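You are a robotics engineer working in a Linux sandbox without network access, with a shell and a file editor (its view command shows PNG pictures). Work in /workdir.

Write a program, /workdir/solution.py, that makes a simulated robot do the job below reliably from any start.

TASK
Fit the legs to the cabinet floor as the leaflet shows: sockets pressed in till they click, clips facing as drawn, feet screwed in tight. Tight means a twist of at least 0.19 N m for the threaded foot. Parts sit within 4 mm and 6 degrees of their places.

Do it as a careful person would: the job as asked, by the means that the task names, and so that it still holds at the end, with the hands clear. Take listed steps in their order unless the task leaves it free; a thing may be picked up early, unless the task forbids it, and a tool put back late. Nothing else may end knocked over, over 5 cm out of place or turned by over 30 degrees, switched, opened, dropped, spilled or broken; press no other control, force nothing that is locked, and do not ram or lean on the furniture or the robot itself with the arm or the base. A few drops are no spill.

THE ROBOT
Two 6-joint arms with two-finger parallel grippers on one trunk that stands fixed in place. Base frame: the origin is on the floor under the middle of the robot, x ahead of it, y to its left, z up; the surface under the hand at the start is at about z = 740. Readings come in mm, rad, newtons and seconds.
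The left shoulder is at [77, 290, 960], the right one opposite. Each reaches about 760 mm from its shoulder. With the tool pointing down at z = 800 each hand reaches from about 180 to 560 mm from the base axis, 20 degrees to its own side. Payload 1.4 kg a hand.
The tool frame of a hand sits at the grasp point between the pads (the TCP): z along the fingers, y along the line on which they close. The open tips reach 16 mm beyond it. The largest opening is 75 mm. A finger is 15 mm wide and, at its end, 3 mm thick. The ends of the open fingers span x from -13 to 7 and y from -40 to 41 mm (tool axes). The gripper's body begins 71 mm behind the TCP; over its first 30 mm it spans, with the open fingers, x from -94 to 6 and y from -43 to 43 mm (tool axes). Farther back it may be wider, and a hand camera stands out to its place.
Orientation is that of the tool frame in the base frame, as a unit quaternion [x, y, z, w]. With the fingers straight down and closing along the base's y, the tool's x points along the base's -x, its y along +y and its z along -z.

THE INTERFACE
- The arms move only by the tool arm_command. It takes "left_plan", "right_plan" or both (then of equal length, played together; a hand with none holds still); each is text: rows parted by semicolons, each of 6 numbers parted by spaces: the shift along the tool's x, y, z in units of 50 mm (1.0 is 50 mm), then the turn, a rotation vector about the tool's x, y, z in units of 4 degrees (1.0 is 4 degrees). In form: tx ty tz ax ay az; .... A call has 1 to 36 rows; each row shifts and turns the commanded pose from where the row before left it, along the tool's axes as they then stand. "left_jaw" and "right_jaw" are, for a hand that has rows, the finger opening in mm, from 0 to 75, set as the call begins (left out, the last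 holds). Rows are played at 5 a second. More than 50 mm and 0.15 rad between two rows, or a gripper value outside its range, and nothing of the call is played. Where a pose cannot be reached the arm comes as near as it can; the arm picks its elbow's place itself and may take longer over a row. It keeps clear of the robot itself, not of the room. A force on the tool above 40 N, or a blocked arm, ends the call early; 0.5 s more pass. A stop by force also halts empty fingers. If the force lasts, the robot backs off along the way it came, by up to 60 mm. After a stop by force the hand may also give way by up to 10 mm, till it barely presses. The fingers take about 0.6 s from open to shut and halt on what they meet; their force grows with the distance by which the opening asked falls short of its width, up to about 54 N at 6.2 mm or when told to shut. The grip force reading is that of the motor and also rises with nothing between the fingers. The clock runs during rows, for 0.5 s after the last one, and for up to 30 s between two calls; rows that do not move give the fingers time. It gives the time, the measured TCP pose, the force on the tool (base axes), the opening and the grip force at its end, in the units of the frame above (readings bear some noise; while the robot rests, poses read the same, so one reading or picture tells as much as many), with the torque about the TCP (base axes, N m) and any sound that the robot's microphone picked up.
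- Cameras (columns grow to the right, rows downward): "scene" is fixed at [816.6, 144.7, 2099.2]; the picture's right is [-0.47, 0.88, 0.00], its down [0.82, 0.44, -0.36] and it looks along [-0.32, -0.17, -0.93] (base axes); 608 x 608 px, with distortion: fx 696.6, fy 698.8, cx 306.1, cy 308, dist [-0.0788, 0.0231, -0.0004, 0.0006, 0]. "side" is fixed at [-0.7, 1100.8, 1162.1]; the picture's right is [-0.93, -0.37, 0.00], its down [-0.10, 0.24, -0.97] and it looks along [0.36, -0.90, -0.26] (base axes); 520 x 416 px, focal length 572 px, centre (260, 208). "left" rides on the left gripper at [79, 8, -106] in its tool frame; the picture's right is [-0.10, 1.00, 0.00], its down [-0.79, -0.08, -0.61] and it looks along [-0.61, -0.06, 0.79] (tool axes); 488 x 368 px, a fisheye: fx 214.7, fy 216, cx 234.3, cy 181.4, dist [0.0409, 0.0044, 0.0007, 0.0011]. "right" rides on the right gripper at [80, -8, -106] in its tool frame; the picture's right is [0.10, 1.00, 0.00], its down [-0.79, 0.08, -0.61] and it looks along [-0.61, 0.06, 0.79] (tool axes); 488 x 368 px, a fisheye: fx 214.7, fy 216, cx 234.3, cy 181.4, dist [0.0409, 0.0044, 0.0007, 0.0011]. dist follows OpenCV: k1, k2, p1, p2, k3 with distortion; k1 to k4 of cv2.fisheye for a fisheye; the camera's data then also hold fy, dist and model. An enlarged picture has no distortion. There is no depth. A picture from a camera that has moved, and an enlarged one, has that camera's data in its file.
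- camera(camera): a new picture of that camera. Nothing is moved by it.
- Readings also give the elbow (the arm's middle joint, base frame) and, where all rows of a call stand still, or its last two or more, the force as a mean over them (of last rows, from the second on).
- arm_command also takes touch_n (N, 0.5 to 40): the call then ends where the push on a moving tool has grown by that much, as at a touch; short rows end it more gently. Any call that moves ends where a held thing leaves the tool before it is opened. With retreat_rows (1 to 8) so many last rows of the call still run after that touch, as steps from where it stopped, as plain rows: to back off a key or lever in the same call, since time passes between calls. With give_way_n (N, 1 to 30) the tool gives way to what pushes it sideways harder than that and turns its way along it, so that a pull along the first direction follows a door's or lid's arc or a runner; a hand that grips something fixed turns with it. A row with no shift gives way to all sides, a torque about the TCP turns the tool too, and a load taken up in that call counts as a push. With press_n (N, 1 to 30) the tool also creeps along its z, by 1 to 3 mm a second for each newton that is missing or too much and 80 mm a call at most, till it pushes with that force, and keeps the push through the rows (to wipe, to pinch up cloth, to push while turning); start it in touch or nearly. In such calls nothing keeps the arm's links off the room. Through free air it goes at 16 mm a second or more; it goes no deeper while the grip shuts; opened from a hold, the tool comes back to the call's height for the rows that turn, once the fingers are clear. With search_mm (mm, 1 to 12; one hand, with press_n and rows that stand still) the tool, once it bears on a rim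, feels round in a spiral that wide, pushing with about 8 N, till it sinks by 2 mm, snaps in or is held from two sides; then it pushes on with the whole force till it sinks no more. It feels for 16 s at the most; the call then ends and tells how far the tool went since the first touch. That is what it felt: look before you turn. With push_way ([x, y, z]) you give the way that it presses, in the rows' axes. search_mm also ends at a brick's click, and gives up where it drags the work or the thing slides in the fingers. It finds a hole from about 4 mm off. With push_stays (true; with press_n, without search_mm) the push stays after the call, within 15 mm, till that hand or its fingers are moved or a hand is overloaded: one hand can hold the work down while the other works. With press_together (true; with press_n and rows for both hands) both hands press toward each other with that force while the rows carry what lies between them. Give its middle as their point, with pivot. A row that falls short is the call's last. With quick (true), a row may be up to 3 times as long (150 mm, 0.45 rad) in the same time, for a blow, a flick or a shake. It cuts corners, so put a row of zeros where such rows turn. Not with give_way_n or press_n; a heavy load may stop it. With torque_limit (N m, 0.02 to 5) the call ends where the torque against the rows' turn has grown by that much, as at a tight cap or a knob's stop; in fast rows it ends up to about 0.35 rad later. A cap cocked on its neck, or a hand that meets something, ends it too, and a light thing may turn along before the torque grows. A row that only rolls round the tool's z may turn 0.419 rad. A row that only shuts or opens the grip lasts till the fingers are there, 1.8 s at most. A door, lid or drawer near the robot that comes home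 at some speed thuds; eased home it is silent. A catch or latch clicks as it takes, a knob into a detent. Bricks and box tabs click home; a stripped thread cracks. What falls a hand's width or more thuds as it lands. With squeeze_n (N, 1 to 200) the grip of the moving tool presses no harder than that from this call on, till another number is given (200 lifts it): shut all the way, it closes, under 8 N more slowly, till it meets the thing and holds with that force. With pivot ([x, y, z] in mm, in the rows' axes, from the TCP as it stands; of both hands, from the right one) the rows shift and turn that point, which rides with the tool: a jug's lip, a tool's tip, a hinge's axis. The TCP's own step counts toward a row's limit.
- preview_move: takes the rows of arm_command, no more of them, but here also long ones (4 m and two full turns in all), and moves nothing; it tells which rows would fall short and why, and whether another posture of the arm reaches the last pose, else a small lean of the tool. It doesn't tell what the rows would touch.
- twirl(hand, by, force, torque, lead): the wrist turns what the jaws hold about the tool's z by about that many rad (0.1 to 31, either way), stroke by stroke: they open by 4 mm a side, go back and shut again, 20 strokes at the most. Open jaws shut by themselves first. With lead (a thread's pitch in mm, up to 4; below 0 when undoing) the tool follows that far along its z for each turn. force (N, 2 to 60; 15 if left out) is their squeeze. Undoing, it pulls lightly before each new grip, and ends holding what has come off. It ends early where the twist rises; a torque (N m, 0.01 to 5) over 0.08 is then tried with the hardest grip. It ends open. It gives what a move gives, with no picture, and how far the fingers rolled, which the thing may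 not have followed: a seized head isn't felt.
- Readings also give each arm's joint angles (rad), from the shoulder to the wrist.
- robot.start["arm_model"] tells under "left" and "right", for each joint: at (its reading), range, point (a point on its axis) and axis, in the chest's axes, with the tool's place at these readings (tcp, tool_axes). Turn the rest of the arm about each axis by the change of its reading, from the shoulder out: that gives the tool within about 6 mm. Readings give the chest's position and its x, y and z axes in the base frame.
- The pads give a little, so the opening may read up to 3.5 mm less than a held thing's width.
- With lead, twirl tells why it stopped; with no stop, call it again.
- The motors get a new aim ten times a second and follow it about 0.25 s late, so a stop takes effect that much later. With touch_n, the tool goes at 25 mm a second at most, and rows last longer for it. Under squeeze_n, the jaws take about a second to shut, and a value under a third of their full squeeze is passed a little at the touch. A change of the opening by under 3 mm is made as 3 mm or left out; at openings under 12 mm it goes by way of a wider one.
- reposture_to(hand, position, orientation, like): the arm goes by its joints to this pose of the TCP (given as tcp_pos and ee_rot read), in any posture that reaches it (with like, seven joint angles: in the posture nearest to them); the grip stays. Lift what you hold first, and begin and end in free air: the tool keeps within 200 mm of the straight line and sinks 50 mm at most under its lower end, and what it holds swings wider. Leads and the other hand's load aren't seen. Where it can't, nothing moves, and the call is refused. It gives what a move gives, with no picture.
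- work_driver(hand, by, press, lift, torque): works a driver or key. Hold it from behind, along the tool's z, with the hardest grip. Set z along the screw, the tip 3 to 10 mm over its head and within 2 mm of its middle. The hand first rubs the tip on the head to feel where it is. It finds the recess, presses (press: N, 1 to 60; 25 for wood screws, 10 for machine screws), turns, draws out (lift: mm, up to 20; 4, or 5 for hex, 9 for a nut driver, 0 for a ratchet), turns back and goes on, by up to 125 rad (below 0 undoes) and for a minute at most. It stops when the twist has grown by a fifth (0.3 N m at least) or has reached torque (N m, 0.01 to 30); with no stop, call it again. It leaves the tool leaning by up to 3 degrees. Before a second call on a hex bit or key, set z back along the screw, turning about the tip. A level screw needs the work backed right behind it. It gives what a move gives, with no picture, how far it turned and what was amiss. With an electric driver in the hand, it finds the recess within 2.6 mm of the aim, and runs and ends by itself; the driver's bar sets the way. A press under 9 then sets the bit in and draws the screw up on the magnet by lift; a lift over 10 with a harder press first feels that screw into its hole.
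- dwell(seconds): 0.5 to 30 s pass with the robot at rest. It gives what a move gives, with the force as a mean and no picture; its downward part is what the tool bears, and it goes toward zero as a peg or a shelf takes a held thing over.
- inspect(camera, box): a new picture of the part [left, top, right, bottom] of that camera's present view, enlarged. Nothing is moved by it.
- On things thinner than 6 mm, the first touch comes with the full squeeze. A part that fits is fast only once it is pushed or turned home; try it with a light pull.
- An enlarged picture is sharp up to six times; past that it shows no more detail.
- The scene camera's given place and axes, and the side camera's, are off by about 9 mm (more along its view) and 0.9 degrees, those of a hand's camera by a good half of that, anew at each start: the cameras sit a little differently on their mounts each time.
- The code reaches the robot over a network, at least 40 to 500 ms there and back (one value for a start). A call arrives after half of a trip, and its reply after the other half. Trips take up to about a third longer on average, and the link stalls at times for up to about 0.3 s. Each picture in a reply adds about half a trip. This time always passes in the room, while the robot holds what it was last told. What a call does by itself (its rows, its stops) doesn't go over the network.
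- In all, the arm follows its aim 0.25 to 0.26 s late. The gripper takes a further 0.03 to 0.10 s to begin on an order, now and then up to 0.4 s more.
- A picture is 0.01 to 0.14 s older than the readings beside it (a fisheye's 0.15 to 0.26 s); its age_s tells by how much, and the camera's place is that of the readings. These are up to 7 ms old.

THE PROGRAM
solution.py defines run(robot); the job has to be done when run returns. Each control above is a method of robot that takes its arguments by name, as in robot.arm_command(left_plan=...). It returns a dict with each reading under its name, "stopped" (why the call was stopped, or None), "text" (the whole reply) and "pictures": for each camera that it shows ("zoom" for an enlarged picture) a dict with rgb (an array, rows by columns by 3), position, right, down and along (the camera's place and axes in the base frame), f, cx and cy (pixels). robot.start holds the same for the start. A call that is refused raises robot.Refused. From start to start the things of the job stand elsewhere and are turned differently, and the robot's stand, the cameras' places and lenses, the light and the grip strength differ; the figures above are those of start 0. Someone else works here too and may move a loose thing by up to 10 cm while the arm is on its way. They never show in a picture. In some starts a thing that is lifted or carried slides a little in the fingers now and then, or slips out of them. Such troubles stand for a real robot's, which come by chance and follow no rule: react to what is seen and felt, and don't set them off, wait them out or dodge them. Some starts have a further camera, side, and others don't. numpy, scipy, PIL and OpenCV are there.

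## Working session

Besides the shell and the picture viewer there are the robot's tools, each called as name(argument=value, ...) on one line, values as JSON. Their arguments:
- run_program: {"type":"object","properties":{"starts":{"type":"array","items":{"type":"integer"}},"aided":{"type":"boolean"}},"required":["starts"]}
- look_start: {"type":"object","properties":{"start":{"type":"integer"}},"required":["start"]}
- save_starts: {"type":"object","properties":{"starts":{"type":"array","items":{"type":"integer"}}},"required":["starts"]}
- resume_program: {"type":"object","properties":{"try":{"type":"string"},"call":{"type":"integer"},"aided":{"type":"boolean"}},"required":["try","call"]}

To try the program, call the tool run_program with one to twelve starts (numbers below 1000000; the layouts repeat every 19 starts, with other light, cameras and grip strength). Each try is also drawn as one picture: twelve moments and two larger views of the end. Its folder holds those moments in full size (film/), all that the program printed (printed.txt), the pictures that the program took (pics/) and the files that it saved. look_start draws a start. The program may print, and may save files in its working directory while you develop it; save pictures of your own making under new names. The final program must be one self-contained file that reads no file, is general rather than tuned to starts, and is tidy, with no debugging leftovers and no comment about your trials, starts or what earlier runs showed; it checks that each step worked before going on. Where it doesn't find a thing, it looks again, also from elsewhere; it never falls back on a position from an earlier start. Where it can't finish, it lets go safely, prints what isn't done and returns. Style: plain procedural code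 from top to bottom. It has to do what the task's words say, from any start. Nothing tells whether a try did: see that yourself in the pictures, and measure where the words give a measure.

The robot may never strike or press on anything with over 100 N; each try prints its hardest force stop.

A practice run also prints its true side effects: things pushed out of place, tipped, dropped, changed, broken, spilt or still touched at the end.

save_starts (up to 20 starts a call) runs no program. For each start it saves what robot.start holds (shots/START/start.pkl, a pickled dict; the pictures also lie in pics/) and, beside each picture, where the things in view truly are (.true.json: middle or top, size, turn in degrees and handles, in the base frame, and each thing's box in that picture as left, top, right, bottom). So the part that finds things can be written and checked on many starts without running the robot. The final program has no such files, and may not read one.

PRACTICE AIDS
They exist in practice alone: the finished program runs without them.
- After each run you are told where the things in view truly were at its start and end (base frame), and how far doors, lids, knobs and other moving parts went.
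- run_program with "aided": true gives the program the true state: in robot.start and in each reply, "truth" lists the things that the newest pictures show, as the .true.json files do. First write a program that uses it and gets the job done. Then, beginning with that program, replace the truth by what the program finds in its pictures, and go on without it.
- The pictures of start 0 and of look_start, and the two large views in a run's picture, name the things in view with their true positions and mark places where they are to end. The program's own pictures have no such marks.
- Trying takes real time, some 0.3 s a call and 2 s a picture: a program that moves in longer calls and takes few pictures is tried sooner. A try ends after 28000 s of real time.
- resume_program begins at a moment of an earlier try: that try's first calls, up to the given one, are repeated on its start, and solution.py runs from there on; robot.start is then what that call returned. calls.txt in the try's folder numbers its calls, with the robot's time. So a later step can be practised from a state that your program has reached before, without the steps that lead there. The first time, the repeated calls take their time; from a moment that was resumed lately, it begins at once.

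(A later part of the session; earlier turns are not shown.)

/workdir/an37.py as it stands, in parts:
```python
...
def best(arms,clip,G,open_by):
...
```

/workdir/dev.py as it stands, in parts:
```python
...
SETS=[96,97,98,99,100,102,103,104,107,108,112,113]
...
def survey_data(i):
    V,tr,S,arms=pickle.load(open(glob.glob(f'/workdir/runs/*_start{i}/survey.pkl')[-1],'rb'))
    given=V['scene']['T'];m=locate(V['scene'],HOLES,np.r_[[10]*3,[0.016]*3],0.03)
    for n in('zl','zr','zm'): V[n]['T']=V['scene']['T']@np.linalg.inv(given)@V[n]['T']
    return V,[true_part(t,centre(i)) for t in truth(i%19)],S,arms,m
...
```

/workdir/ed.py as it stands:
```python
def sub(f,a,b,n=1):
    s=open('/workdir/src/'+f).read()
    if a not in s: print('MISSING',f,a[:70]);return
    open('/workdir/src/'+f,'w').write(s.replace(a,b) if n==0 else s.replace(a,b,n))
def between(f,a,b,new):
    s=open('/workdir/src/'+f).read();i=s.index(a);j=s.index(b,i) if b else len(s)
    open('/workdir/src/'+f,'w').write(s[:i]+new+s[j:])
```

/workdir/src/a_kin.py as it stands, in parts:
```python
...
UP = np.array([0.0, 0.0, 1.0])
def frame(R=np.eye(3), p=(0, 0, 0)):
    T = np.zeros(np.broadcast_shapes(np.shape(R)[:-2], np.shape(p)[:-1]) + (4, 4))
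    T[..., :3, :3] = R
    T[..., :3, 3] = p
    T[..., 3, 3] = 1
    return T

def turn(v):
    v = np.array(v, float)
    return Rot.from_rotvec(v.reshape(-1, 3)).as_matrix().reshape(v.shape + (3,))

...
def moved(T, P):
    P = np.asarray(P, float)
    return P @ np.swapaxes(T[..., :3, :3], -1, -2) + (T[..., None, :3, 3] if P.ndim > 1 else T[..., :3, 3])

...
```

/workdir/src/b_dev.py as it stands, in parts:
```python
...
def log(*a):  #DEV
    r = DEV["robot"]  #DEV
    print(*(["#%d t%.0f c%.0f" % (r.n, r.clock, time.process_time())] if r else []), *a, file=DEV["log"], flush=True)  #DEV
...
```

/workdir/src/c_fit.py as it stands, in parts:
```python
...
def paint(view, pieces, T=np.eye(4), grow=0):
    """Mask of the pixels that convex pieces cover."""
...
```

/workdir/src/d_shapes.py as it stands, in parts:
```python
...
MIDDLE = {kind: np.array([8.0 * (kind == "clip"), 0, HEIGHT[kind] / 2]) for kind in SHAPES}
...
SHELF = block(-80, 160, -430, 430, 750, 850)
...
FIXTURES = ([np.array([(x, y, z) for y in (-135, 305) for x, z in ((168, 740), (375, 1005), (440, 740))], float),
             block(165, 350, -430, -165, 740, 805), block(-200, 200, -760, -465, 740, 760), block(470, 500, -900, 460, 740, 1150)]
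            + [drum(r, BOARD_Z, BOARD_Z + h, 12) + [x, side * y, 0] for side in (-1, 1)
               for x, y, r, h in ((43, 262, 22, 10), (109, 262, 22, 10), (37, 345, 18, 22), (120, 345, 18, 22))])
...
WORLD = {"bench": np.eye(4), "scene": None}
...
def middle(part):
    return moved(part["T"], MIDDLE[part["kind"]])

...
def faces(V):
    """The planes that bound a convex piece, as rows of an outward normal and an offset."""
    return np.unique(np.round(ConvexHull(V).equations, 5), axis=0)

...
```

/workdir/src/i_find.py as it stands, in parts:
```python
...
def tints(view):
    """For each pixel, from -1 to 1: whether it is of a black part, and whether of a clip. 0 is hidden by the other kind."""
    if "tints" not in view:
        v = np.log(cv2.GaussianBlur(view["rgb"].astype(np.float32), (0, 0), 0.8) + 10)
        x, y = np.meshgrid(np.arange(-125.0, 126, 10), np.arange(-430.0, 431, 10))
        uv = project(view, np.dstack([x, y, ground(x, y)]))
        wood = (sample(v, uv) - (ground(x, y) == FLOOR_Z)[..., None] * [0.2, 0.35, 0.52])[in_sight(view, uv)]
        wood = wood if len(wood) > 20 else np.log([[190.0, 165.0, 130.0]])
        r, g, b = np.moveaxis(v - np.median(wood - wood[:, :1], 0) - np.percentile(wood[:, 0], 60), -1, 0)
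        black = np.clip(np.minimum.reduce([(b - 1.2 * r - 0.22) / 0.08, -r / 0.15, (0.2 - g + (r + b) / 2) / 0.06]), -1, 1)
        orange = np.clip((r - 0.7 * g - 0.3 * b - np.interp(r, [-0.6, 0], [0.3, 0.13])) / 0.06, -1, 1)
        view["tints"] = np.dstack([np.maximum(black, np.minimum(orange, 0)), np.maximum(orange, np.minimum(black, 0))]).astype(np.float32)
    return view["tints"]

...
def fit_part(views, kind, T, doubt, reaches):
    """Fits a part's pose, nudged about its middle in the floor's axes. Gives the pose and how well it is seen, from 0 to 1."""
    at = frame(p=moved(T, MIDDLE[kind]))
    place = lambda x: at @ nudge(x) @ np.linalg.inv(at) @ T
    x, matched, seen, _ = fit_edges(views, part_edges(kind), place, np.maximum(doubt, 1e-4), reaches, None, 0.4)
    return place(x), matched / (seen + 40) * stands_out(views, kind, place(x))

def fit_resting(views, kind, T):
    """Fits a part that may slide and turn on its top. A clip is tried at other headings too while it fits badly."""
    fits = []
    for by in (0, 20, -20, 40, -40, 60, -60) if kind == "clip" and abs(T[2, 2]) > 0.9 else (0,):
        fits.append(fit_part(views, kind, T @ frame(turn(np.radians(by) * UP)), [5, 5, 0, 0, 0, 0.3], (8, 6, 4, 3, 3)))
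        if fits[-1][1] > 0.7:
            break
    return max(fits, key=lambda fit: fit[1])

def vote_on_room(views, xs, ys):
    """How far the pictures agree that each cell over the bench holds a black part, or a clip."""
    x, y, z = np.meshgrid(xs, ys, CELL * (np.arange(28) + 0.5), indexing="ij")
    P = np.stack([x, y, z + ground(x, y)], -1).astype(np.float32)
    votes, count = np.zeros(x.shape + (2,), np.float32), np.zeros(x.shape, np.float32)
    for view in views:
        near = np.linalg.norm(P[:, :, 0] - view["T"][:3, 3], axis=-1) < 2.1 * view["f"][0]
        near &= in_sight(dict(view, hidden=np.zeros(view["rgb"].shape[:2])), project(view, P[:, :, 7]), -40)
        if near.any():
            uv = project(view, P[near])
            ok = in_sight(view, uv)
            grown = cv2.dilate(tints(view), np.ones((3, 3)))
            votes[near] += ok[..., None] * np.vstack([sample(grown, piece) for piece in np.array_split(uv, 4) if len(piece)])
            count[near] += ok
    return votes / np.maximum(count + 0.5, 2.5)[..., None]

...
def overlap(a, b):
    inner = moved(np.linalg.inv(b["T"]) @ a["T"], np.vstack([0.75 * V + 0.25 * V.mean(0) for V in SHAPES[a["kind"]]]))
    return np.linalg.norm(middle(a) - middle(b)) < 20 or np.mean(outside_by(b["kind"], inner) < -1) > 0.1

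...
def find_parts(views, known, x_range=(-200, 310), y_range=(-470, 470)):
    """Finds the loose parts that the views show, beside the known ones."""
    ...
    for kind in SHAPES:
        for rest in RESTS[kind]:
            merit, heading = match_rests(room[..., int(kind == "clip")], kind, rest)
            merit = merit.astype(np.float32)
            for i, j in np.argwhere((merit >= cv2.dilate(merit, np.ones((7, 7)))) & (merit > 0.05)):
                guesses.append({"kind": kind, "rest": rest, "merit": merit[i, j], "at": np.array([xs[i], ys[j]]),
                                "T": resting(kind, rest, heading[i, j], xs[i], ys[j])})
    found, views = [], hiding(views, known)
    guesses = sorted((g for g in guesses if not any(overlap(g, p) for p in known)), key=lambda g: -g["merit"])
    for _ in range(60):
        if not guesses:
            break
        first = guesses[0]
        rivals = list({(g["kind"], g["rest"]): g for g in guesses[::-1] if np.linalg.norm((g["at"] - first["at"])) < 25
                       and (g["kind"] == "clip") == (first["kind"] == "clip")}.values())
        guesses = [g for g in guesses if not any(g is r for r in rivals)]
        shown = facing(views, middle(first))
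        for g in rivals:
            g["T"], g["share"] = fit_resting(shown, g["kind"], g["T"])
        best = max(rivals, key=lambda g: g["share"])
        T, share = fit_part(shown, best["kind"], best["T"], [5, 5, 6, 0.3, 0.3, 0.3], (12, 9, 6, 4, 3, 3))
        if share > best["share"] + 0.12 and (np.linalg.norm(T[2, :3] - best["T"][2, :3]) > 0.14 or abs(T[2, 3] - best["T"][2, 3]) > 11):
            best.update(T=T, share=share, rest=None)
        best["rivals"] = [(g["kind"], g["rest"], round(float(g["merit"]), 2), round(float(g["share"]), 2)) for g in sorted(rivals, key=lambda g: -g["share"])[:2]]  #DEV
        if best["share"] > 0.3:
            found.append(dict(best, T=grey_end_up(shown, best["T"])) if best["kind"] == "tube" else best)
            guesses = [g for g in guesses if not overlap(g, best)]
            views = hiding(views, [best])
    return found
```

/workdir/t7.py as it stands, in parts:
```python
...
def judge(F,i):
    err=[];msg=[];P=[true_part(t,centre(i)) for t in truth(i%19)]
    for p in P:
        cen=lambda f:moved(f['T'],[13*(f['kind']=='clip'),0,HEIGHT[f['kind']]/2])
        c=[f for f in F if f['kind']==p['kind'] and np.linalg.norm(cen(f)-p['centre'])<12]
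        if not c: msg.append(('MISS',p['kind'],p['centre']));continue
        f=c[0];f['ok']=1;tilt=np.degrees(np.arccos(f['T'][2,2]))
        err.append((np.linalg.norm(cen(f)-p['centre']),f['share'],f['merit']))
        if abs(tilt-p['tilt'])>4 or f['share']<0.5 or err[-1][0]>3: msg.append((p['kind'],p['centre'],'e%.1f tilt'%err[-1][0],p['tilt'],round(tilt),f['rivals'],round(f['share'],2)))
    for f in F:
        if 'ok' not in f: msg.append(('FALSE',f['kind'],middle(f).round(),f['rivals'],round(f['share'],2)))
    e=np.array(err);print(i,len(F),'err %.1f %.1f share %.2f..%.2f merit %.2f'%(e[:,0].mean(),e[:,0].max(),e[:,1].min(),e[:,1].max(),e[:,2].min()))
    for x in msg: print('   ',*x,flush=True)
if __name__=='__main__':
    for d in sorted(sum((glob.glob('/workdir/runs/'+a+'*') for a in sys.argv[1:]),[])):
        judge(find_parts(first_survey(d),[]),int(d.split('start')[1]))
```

```bash
cd /workdir; cat > /tmp/e5.py <<'EOF'
import sys; sys.path.insert(0,'/workdir')
from ed import *
sub('i_find.py','(b - 1.2 * r - 0.22) / 0.08','(b - np.minimum(1.2 * r + 0.22, 1.4 * r + 0.36)) / 0.08')
sub('i_find.py','''        view["tints"] = np.dstack(''','''        # Where the red is burnt out, a clip looks as pale as the wood.
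        orange = np.maximum(orange, np.clip(np.minimum((v[..., 0] - np.log(252)) / 0.04, (r - b) / 0.08), -1, 0))
        view["tints"] = np.dstack(''')
between('i_find.py','def fit_resting','def vote_on_room','''def fit_resting(views, kind, T, thorough):
    """Fits a part that may slide and turn on its top. One with a heading is tried at others too while it fits badly."""
    at = frame(p=moved(T, MIDDLE[kind]))
    headed = thorough and (kind == "clip") == (abs(T[2, 2]) > 0.9)
    fits = []
    for by in (0, 25, -25, 50, -50, 75, -75, 180, 150, -150, 110, -110) if headed else (0,):
        turned = at @ frame(turn(np.radians(by) * UP)) @ np.linalg.inv(at) @ T
        fits.append(fit_part(views, kind, turned, [5, 5, 0, 0, 0, 0.3], (8, 6, 4, 3, 3)))
        if fits[-1][1] > 0.7:
            break
    return max(fits, key=lambda fit: fit[1])

''')
sub('i_find.py','''        for g in rivals:
            g["T"], g["share"] = fit_resting(shown, g["kind"], g["T"])
''','''        for thorough in (False, True):
            if not thorough or first["merit"] > 0.25 and max(g["share"] for g in rivals) < 0.7:
                for g in rivals:
                    g["T"], g["share"] = fit_resting(shown, g["kind"], g["T"], thorough)
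''')
sub('i_find.py','''    guesses = sorted((g for g in guesses if not any(overlap(g, p) for p in known)), key=lambda g: -g["merit"])
''','''    taken = [faces(moved(WORLD["bench"], V)) for V in FIXTURES[:4]]
    guesses = sorted((g for g in guesses if not any(overlap(g, p) for p in known)
                      and min((F @ np.r_[middle(g), 1]).max() for F in taken) > 0), key=lambda g: -g["merit"])
''')
sub('i_find.py','if best["share"] > 0.3:','if best["share"] > 0.2:')
EOF
python3 /tmp/e5.py; cat > t5.py <<'EOF'
from t7 import *
for i in [int(a) for a in sys.argv[1:]] or SETS:
    V,P,S,arms,m=survey_data(i)
    for n in('zl','zr','zm'): V[n]['hidden']=paint(V[n],[SHELF],S,3)
    t=time.time();F=find_parts([v for n,v in V.items() if n!='scene'],[]);print('%.0fs'%(time.time()-t),end=' ');judge(F,i)
EOF
sed -i 's/err\[-1\]\[0\]>3)/err[-1][0]>3.5)/; s/or err\[-1\]\[0\]>3:/or err[-1][0]>3.5:/' t7.py
(python3 t7.py 034 > /tmp/a.txt 2>&1 &  python3 t5.py > /tmp/b.txt 2>&1; wait); cat /tmp/a.txt /tmp/b.txt | cut -c1-170
```

```text
38 16 err 0.8 1.4 share 0.72..0.89 merit 0.50
40 18 err 0.6 0.9 share 0.59..0.94 merit 0.41
    FALSE tube [-32. 456. 756.] [('tube', (0, 90), 0.45, 0.2)] 0.2
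    FALSE tube [238. 471. 756.] [('tube', (0, 90), 0.07, 0.21), ('foot', (0, 62), 0.09, 0.06)] 0.21
43 16 err 0.6 1.4 share 0.68..0.93 merit 0.45
    MISS tube [-111.  428.  804.]
    FALSE foot [-100.  446.  759.] [('foot', (0, 62), 0.5, 0.27), ('tube', (0, 90), 0.44, 0.17)] 0.27
47 18 err 0.6 1.9 share 0.70..0.93 merit 0.48
    FALSE socket [ 163. -309.  767.] [('socket', (0, 45), 0.34, 0.23), ('foot', (0, 0), 0.3, 0.16)] 0.23
    FALSE tube [234. 465. 756.] [('tube', (0, 90), 0.17, 0.25), ('tube', (0, 0), 0.19, 0.02)] 0.25
49 17 err 0.7 1.4 share 0.31..0.94 merit 0.42
    clip [-133. -360.  759.] e0.5 tilt 0 0 [('clip', (0, 0), 0.42, 0.31), ('clip', (0, 90), 0.08, 0.03)] 0.31
    FALSE socket [ 166. -292.  765.] [('socket', (0, 106), 0.26, 0.2)] 0.2
51 19 err 0.7 1.1 share 0.59..0.95 merit 0.47
    FALSE tube [-72. 456. 756.] [('tube', (0, 90), 0.54, 0.21), ('foot', (0, 62), 0.39, 0.06)] 0.21
    FALSE tube [ 60. 457. 756.] [('tube', (0, 90), 0.48, 0.29), ('foot', (0, 62), 0.47, 0.12)] 0.29
    FALSE tube [  75. -460.  756.] [('tube', (0, 90), 0.35, 0.28), ('foot', (0, 62), 0.27, 0.12)] 0.28
53 18 err 0.6 1.4 share 0.52..0.95 merit 0.32
    FALSE tube [-69. 456. 756.] [('tube', (0, 90), 0.32, 0.23), ('foot', (0, 62), 0.32, 0.09)] 0.23
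    FALSE socket [ 166. -292.  765.] [('socket', (0, 106), 0.25, 0.21), ('socket', (0, 0), 0.25, 0.18)] 0.21
54 18 err 0.5 1.0 share 0.66..0.94 merit 0.43
    FALSE tube [-41. 455. 756.] [('tube', (0, 90), 0.46, 0.21), ('socket', (0, 106), 0.3, 0.08)] 0.21
    FALSE socket [ 165. -277.  765.] [('socket', (0, 106), 0.32, 0.2)] 0.2
48s 96 23 err 0.7 1.4 share 0.69..0.95 merit 0.43
    FALSE tube [-189.   14.  756.] [('tube', (0, 90), 0.61, 0.2), ('foot', (0, 62), 0.56, 0.11)] 0.2
    FALSE tube [-191.  191.  756.] [('tube', (0, 90), 0.6, 0.22), ('foot', (0, 62), 0.56, 0.14)] 0.22
    FALSE tube [-190.  291.  756.] [('tube', (0, 90), 0.57, 0.44), ('socket', (0, 106), 0.49, 0.17)] 0.44
    FALSE foot [-185. -232.  759.] [('foot', (0, 62), 0.54, 0.22), ('foot', (0, 0), 0.33, 0.16)] 0.22
    FALSE socket [-183.  369.  767.] [('socket', (0, 45), 0.5, 0.23), ('socket', (0, 180), 0.37, 0.23)] 0.23
    FALSE socket [-184.  116.  767.] [('socket', (0, 45), 0.46, 0.2), ('foot', (0, 180), 0.29, 0.16)] 0.2
    FALSE tube [  75. -459.  756.] [('tube', (0, 90), 0.26, 0.21), ('foot', (0, 62), 0.26, 0.11)] 0.21
15s 97 18 err 0.7 1.1 share 0.51..0.94 merit 0.42
    FALSE tube [ 150. -338.  756.] [('tube', (0, 90), 0.38, 0.22)] 0.22
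    FALSE socket [ 166. -283.  765.] [('socket', (0, 106), 0.31, 0.26)] 0.26
50s 98 20 err 0.7 1.7 share 0.68..0.96 merit 0.42
    FALSE tube [-190. -271.  756.] [('tube', (0, 90), 0.57, 0.29), ('foot', (0, 62), 0.49, 0.13)] 0.29
    FALSE tube [-190.  373.  756.] [('tube', (0, 90), 0.5, 0.2), ('socket', (0, 45), 0.39, 0.09)] 0.2
    FALSE tube [-144.  455.  756.] [('tube', (0, 90), 0.36, 0.21), ('socket', (0, 106), 0.37, 0.15)] 0.21
    FALSE socket [ 169. -294.  761.] [('socket', (0, 180), 0.27, 0.24), ('socket', (0, 106), 0.34, 0.24)] 0.24
15s 99 16 err 0.6 1.2 share 0.64..0.94 merit 0.44
18s 100 18 err 0.7 1.1 share 0.54..0.95 merit 0.42
    FALSE tube [-138.  456.  756.] [('tube', (0, 90), 0.45, 0.23), ('foot', (0, 62), 0.35, 0.07)] 0.23
    FALSE tube [-44. 456. 756.] [('tube', (0, 90), 0.38, 0.29), ('socket', (0, 106), 0.26, 0.11)] 0.29
24s 102 17 err 0.7 1.3 share 0.55..0.95 merit 0.38
    FALSE tube [ 161. -289.  756.] [('tube', (0, 90), 0.31, 0.28), ('socket', (0, 45), 0.32, 0.23)] 0.28
37s 103 24 err 0.7 1.2 share 0.69..0.93 merit 0.44
    FALSE tube [-190.  221.  756.] [('tube', (0, 90), 0.59, 0.21), ('foot', (0, 62), 0.51, 0.13)] 0.21
    FALSE tube [-190.  328.  756.] [('tube', (0, 90), 0.56, 0.25), ('foot', (0, 62), 0.44, 0.15)] 0.25
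    FALSE tube [  79. -460.  756.] [('tube', (0, 90), 0.47, 0.25), ('socket', (0, 106), 0.33, 0.11)] 0.25
    FALSE socket [-192.  409.  765.] [('socket', (0, 106), 0.38, 0.23), ('foot', (0, 62), 0.43, 0.21)] 0.23
    FALSE tube [ -16. -456.  756.] [('tube', (0, 90), 0.43, 0.24), ('foot', (0, 62), 0.36, 0.14)] 0.24
    FALSE socket [ 165. -310.  765.] [('socket', (0, 106), 0.33, 0.26), ('socket', (0, 45), 0.34, 0.23)] 0.26
    FALSE tube [-149.  455.  756.] [('tube', (0, 90), 0.33, 0.22)] 0.22
    FALSE tube [-190. -270.  756.] [('tube', (0, 90), 0.28, 0.23), ('socket', (0, 106), 0.24, 0.2)] 0.23
28s 104 19 err 0.9 1.9 share 0.67..0.95 merit 0.42
    FALSE socket [ 169. -320.  767.] [('socket', (0, 45), 0.33, 0.23), ('socket', (0, 106), 0.32, 0.22)] 0.23
    FALSE socket [ 165. -282.  765.] [('socket', (0, 106), 0.31, 0.33), ('socket', (0, 45), 0.33, 0.26)] 0.33
    FALSE tube [-111.  455.  756.] [('tube', (0, 90), 0.29, 0.21)] 0.21
18s 107 18 err 0.8 1.6 share 0.62..0.95 merit 0.42
    FALSE tube [-78. 456. 756.] [('tube', (0, 90), 0.29, 0.22), ('foot', (0, 62), 0.31, 0.06)] 0.22
    FALSE socket [ 165. -289.  767.] [('socket', (0, 45), 0.3, 0.23), ('foot', (0, 62), 0.3, 0.2)] 0.23
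17s 108 16 err 0.6 1.1 share 0.66..0.94 merit 0.45
27s 112 18 err 0.7 1.2 share 0.51..0.93 merit 0.30
    MISS tube [217. 411. 756.]
    FALSE tube [201. 411. 756.] [('tube', (0, 90), 0.39, 0.51), ('socket', (0, 45), 0.42, 0.25)] 0.51
    FALSE tube [-128.  455.  756.] [('tube', (0, 90), 0.41, 0.2), ('socket', (0, 45), 0.19, 0.08)] 0.2
    FALSE tube [-15. 455. 756.] [('tube', (0, 90), 0.39, 0.21), ('socket', (0, 45), 0.18, 0.07)] 0.21
48s 113 22 err 0.6 1.2 share 0.63..0.96 merit 0.43
    FALSE tube [-191.  279.  756.] [('tube', (0, 90), 0.55, 0.27), ('socket', (0, 45), 0.43, 0.12)] 0.27
    FALSE tube [-191.  373.  756.] [('tube', (0, 90), 0.52, 0.32), ('foot', (0, 62), 0.45, 0.18)] 0.32
    FALSE tube [-190. -274.  756.] [('tube', (0, 90), 0.46, 0.26), ('socket', (0, 45), 0.35, 0.16)] 0.26
    FALSE tube [263. 465. 756.] [('tube', (0, 90), 0.17, 0.2), ('socket', (0, 106), 0.16, 0.09)] 0.2
    FALSE socket [ 160. -295.  767.] [('socket', (0, 45), 0.31, 0.26), ('socket', (0, 106), 0.3, 0.21)] 0.26
    FALSE tube [-193. -407.  756.] [('tube', (0, 90), 0.19, 0.22), ('socket', (0, 45), 0.1, 0.12)] 0.22
```

```bash
cd /workdir; ls; wc -l src/*; cat dev.json
```

```text
an1.py
an10.py
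an11.py
an12.py
an13.py
an14.py
an15.py
an16.py
an17.py
an18.py
an19.py
an2.py
an20.py
an21.py
an22.py
an23.py
an24.py
an25.py
an26.py
an27.py
an28.py
an29.py
an3.py
an30.py
an31.py
an32.py
an33.py
an34.py
an35.py
an36.py
an37.py
an38.py
an39.py
an4.py
an40.py
an41.py
an42.py
an43.py
an44.py
an5.py
an6.py
an7.py
an8.py
an9.py
build.py
cal.pkl
cl.py
dev.json
dev.py
ed.py
exp_common.py
fl.py
kv.py
lg.sh
mont.py
old_locate.py
pics
runs
shots
so.py
solution.py
src
src_old_ctx2
src_old_ctx3
src_old_ctx4
src_old_ctx5
src_old_ctx6
src_old_ctx7
src_old_ctx8
src_old_ctx9
start0
sv.py
t1.py
t2.py
t3.py
t4.py
t5.py
t6.py
t7.py
tight.py
tr.py
v
x1.py
x10.py
x11.py
x12.py
x2.py
x3.py
x4.py
x5.py
x6.py
x7.py
x8.py
x9.py
xcommon.py
   102 src/a_kin.py
    56 src/b_cam.py
    32 src/b_dev.py
   131 src/c_fit.py
   108 src/d_shapes.py
    49 src/e_locate.py
    83 src/f_arm.py
    88 src/g_move.py
    69 src/h_look.py
   179 src/i_find.py
   202 src/j_plan.py
    54 src/k_travel.py
   109 src/l_survey.py
   213 src/m_handle.py
   119 src/n_screw.py
   180 src/o_clips.py
    90 src/y_run.py
    50 src/z_dev.py
  1914 total
{"until":99,"tmax":3200,"resume":"/workdir/runs/034_start53/ck842.pkl","start":53,"call":919}
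run 025 (start 14): first 4 sockets OK with k_travel,l_survey,m_handle,n_screw,y_run,z_dev; dev.json {until,resume}; log in runs/*/log.txt
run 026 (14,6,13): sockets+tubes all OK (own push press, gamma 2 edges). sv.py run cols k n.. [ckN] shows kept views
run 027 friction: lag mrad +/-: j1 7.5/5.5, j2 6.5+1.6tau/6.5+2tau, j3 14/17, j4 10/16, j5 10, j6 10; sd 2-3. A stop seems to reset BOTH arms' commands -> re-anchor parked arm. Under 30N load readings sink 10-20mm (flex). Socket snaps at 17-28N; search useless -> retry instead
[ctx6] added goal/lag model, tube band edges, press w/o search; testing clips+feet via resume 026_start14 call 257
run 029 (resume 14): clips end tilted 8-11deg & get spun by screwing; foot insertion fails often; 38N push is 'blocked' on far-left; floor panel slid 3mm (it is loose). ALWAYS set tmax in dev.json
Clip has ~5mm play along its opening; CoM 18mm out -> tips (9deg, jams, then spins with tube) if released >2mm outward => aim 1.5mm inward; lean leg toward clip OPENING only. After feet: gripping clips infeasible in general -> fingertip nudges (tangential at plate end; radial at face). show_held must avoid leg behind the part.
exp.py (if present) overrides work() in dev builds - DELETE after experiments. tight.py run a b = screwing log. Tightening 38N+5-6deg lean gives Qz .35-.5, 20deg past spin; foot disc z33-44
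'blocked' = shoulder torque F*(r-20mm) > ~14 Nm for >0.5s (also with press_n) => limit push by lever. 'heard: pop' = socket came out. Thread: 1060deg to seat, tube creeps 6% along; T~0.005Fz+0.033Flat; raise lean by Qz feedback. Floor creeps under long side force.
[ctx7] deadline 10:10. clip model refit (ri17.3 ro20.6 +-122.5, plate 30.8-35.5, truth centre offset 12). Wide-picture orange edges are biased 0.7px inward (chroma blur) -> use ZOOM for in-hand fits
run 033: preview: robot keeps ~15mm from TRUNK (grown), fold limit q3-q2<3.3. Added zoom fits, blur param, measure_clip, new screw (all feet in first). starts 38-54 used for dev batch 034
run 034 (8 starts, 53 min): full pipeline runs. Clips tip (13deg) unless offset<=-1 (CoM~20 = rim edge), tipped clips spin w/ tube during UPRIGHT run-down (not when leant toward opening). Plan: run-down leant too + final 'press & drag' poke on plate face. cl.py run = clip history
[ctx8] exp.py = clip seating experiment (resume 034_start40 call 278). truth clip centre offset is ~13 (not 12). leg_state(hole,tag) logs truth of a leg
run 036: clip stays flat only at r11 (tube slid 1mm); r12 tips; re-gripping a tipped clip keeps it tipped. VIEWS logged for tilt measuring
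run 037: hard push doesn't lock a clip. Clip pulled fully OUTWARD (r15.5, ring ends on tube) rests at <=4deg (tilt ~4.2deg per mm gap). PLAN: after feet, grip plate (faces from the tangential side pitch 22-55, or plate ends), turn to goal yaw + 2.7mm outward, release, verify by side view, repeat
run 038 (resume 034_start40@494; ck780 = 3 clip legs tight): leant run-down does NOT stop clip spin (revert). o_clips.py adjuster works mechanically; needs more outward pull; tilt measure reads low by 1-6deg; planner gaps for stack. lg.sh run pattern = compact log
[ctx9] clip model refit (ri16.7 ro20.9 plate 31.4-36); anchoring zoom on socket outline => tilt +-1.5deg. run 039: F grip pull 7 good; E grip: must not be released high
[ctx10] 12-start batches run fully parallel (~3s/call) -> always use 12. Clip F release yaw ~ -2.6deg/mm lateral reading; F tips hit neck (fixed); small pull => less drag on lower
```

```bash
cd /workdir; cat src/i_find.py
```

```text
CELL = 4.0

def tints(view):
    """For each pixel, from -1 to 1: whether it is of a black part, and whether of a clip. 0 is hidden by the other kind."""
    if "tints" not in view:
        v = np.log(cv2.GaussianBlur(view["rgb"].astype(np.float32), (0, 0), 0.8) + 10)
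        x, y = np.meshgrid(np.arange(-125.0, 126, 10), np.arange(-430.0, 431, 10))
        uv = project(view, np.dstack([x, y, ground(x, y)]))
        wood = (sample(v, uv) - (ground(x, y) == FLOOR_Z)[..., None] * [0.2, 0.35, 0.52])[in_sight(view, uv)]
        wood = wood if len(wood) > 20 else np.log([[190.0, 165.0, 130.0]])
        r, g, b = np.moveaxis(v - np.median(wood - wood[:, :1], 0) - np.percentile(wood[:, 0], 60), -1, 0)
        black = np.clip(np.minimum.reduce([(b - np.minimum(1.2 * r + 0.22, 1.4 * r + 0.36)) / 0.08, -r / 0.15, (0.2 - g + (r + b) / 2) / 0.06]), -1, 1)
        orange = np.clip((r - 0.7 * g - 0.3 * b - np.interp(r, [-0.6, 0], [0.3, 0.13])) / 0.06, -1, 1)
        # Where the red is burnt out, a clip looks as pale as the wood.
        orange = np.maximum(orange, np.clip(np.minimum((v[..., 0] - np.log(252)) / 0.04, (r - b) / 0.08), -1, 0))
        view["tints"] = np.dstack([np.maximum(black, np.minimum(orange, 0)), np.maximum(orange, np.minimum(black, 0))]).astype(np.float32)
    return view["tints"]

def facing(views, point):
    """The views that show this point well."""
    return [v for v in views if in_sight(v, project(v, point), 8) and (point - v["T"][:3, 3]) @ v["T"][:3, 2] > 20
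            and np.linalg.norm(point - v["T"][:3, 3]) < 2.1 * v["f"][0]]

def tube_edges(eye, step):
    """A tube's outline but for its lower end, which a holder may hide, with the near edges of its grey band and its bore."""
    P, way, _ = outline(SHAPES["tube"], eye, DARK, step)
    edges = [(P[P[:, 2] > 11], way[P[:, 2] > 11])]
    out = drum(1, 0, 0, int(90 / step))[:int(90 / step)]
    for r, z, lighter, face in ((16, BAND_Z, UP + 0 * out, out), (BORE_R, HEIGHT["tube"], out, UP)):
        P = r * out + z * UP
        way = unit(np.cross(np.cross(UP, out), P - eye))
        ok = (np.sum(unit(eye - P) * face, 1) > 0.2) & (out @ unit(eye * [1, 1, 0]) > 0.3)
        edges.append((P[ok], (way * np.sign(np.sum(way * lighter, 1))[:, None])[ok]))
    P, way = (np.vstack(e) for e in zip(*edges))
    return P, way, np.full(len(P), DARK)

def part_edges(kind, step=1.5):
    """A part's outline as a function of the eye, worked out anew only when the eye has moved round it."""
    known = []
    def edges_of(eye):
        for way, edges in known:
            if way @ unit(eye - MIDDLE[kind]) > 0.9993:
                return edges
        edges = tube_edges(eye, step) if kind == "tube" else outline(SHAPES[kind], eye, ORANGE if kind == "clip" else DARK, step)
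        known.append((unit(eye - MIDDLE[kind]), edges))
        return known[-1][1]
    return edges_of

def colour_at(view, kind, T):
    """The tints of the pixels that would show the part."""
    return tints(view)[cv2.erode(paint(view, SHAPES[kind], T), np.ones((3, 3))) > view.get("hidden", 0), int(kind == "clip")]

def grey_end_up(views, T):
    """A tube's pose, turned end for end if its grey end is not where T has it."""
    ratios = []
    for view in views:
        eye = moved(np.linalg.inv(T), view["T"][:3, 3])
        way = turn(np.multiply.outer(np.linspace(-0.8, 0.8, 9), UP)) @ unit(eye * [1, 1, 0])
        uv = project(view, moved(T, 16 * way + np.multiply.outer([[98], [80]], UP)))
        if in_sight(view, uv).all() and np.hypot(*eye[:2]) > 0.25 * abs(eye[2] - 90):
            end, shaft = np.median(sample(view["rgb"], uv).mean(-1), 1) + 10
            ratios.append(end / shaft)
    return T @ frame(turn([0, np.pi, 0]), HEIGHT["tube"] * UP) if ratios and np.median(ratios) < 1.45 else T

def stands_out(views, kind, T):
    """From 0 to 1: how far the pictures have the part's colour where it would lie, and not all round it."""
    inside, around = [np.zeros(1)], [np.zeros(1)]
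    for view in views:
        mask = paint(view, SHAPES[kind], T)
        rim = cv2.dilate(mask, np.ones((11, 11))) - cv2.dilate(mask, np.ones((5, 5))) > view.get("hidden", 0)
        inside.append(colour_at(view, kind, T))
        around.append(tints(view)[rim, int(kind == "clip")] <= 0)
    return np.clip(np.concatenate(inside).mean() + 0.3, 0, 1) * min(1.5 * np.concatenate(around).mean(), 1)

def fit_part(views, kind, T, doubt, reaches):
    """Fits a part's pose, nudged about its middle in the floor's axes. Gives the pose and how well it is seen, from 0 to 1."""
    at = frame(p=moved(T, MIDDLE[kind]))
    place = lambda x: at @ nudge(x) @ np.linalg.inv(at) @ T
    x, matched, seen, _ = fit_edges(views, part_edges(kind), place, np.maximum(doubt, 1e-4), reaches, None, 0.4)
    return place(x), matched / (seen + 40) * stands_out(views, kind, place(x))

def fit_resting(views, kind, T, thorough):
    """Fits a part that may slide and turn on its top. One with a heading is tried at others too while it fits badly."""
    at = frame(p=moved(T, MIDDLE[kind]))
    headed = thorough and (kind == "clip") == (abs(T[2, 2]) > 0.9)
    fits = []
    for by in (0, 25, -25, 50, -50, 75, -75, 180, 150, -150, 110, -110) if headed else (0,):
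        turned = at @ frame(turn(np.radians(by) * UP)) @ np.linalg.inv(at) @ T
        fits.append(fit_part(views, kind, turned, [5, 5, 0, 0, 0, 0.3], (8, 6, 4, 3, 3)))
        if fits[-1][1] > 0.7:
            break
    return max(fits, key=lambda fit: fit[1])

def vote_on_room(views, xs, ys):
    """How far the pictures agree that each cell over the bench holds a black part, or a clip."""
    x, y, z = np.meshgrid(xs, ys, CELL * (np.arange(28) + 0.5), indexing="ij")
    P = np.stack([x, y, z + ground(x, y)], -1).astype(np.float32)
    votes, count = np.zeros(x.shape + (2,), np.float32), np.zeros(x.shape, np.float32)
    for view in views:
        near = np.linalg.norm(P[:, :, 0] - view["T"][:3, 3], axis=-1) < 2.1 * view["f"][0]
        near &= in_sight(dict(view, hidden=np.zeros(view["rgb"].shape[:2])), project(view, P[:, :, 7]), -40)
        if near.any():
            uv = project(view, P[near])
            ok = in_sight(view, uv)
            grown = cv2.dilate(tints(view), np.ones((3, 3)))
            votes[near] += ok[..., None] * np.vstack([sample(grown, piece) for piece in np.array_split(uv, 4) if len(piece)])
            count[near] += ok
    return votes / np.maximum(count + 0.5, 2.5)[..., None]

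def match_rests(room, kind, rest):
    """For a part resting in this way over each cell: how well it fills the room that was voted for, at its best heading."""
    cells = np.stack(np.meshgrid(np.arange(-15, 16), np.arange(-15, 16), np.arange(28), indexing="ij"), -1)
    room = np.pad(np.moveaxis(room, 2, 0), ((0, 0), (18, 18), (18, 18)), constant_values=-0.3)
    _, nx, ny = np.array(room.shape) - 36
    headings = np.arange(0, 2 * np.pi, np.pi / 12) if kind == "clip" or rest[1] % 180 else np.zeros(1)
    T = resting(kind, rest, z=0)
    P = (cells + [0, 0, 0.5]) * CELL
    depth = outside_by(kind, moved(np.linalg.inv(T), P))
    body = depth < 0
    beside = (depth > 5) & (depth < 9) & body.any((0, 1)) & ~(depth < 4).any(2, keepdims=True)
    some = lambda points, n: points[np.random.default_rng(0).permutation(len(points))[:n]]
    body, beside = some(P[body & (depth > -7)], 60), some(P[beside], 40)
    merits = []
    for heading in headings:
        mean = lambda points: sum(room[k, i:i + nx, j:j + ny] for i, j, k in np.round(
            points @ turn(heading * UP).T / CELL + [18, 18, -0.5]).astype(int)) / len(points)
        merits.append(mean(body) - 0.35 * (mean(beside) + 1))
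    return np.max(merits, 0), headings[np.argmax(merits, 0)]

def overlap(a, b):
    inner = moved(np.linalg.inv(b["T"]) @ a["T"], np.vstack([0.75 * V + 0.25 * V.mean(0) for V in SHAPES[a["kind"]]]))
    return np.linalg.norm(middle(a) - middle(b)) < 20 or np.mean(outside_by(b["kind"], inner) < -1) > 0.1

def hiding(views, parts):
    """Copies of the views in which these parts' pixels don't count."""
    for view in views:
        layers(view), tints(view)
    pieces = [moved(p["T"], V) for p in parts for V in SHAPES[p["kind"]]]
    return [dict(view, hidden=view.get("hidden", 0) | paint(view, pieces, grow=2)) for view in views]

def find_parts(views, known, x_range=(-200, 310), y_range=(-470, 470)):
    """Finds the loose parts that the views show, beside the known ones."""
    xs, ys = np.arange(*x_range, CELL), np.arange(*y_range, CELL)
    room = vote_on_room(views, xs, ys)
    guesses = []
    for kind in SHAPES:
        for rest in RESTS[kind]:
            merit, heading = match_rests(room[..., int(kind == "clip")], kind, rest)
            merit = merit.astype(np.float32)
            for i, j in np.argwhere((merit >= cv2.dilate(merit, np.ones((7, 7)))) & (merit > 0.05)):
                guesses.append({"kind": kind, "rest": rest, "merit": merit[i, j], "at": np.array([xs[i], ys[j]]),
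                                "T": resting(kind, rest, heading[i, j], xs[i], ys[j])})
    found, views = [], hiding(views, known)
    taken = [faces(moved(WORLD["bench"], V)) for V in FIXTURES[:4]]
    guesses = sorted((g for g in guesses if not any(overlap(g, p) for p in known)
                      and min((F @ np.r_[middle(g), 1]).max() for F in taken) > 0), key=lambda g: -g["merit"])
    for _ in range(60):
        if not guesses:
            break
        first = guesses[0]
        rivals = list({(g["kind"], g["rest"]): g for g in guesses[::-1] if np.linalg.norm((g["at"] - first["at"])) < 25
                       and (g["kind"] == "clip") == (first["kind"] == "clip")}.values())
        guesses = [g for g in guesses if not any(g is r for r in rivals)]
        shown = facing(views, middle(first))
        for thorough in (False, True):
            if not thorough or first["merit"] > 0.25 and max(g["share"] for g in rivals) < 0.7:
                for g in rivals:
                    g["T"], g["share"] = fit_resting(shown, g["kind"], g["T"], thorough)
        best = max(rivals, key=lambda g: g["share"])
        T, share = fit_part(shown, best["kind"], best["T"], [5, 5, 6, 0.3, 0.3, 0.3], (12, 9, 6, 4, 3, 3))
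        if share > best["share"] + 0.12 and (np.linalg.norm(T[2, :3] - best["T"][2, :3]) > 0.14 or abs(T[2, 3] - best["T"][2, 3]) > 11):
            best.update(T=T, share=share, rest=None)
        best["rivals"] = [(g["kind"], g["rest"], round(float(g["merit"]), 2), round(float(g["share"]), 2)) for g in sorted(rivals, key=lambda g: -g["share"])[:2]]  #DEV
        if best["share"] > 0.2:
            found.append(dict(best, T=grey_end_up(shown, best["T"])) if best["kind"] == "tube" else best)
            guesses = [g for g in guesses if not overlap(g, best)]
            views = hiding(views, [best])
    return found
```

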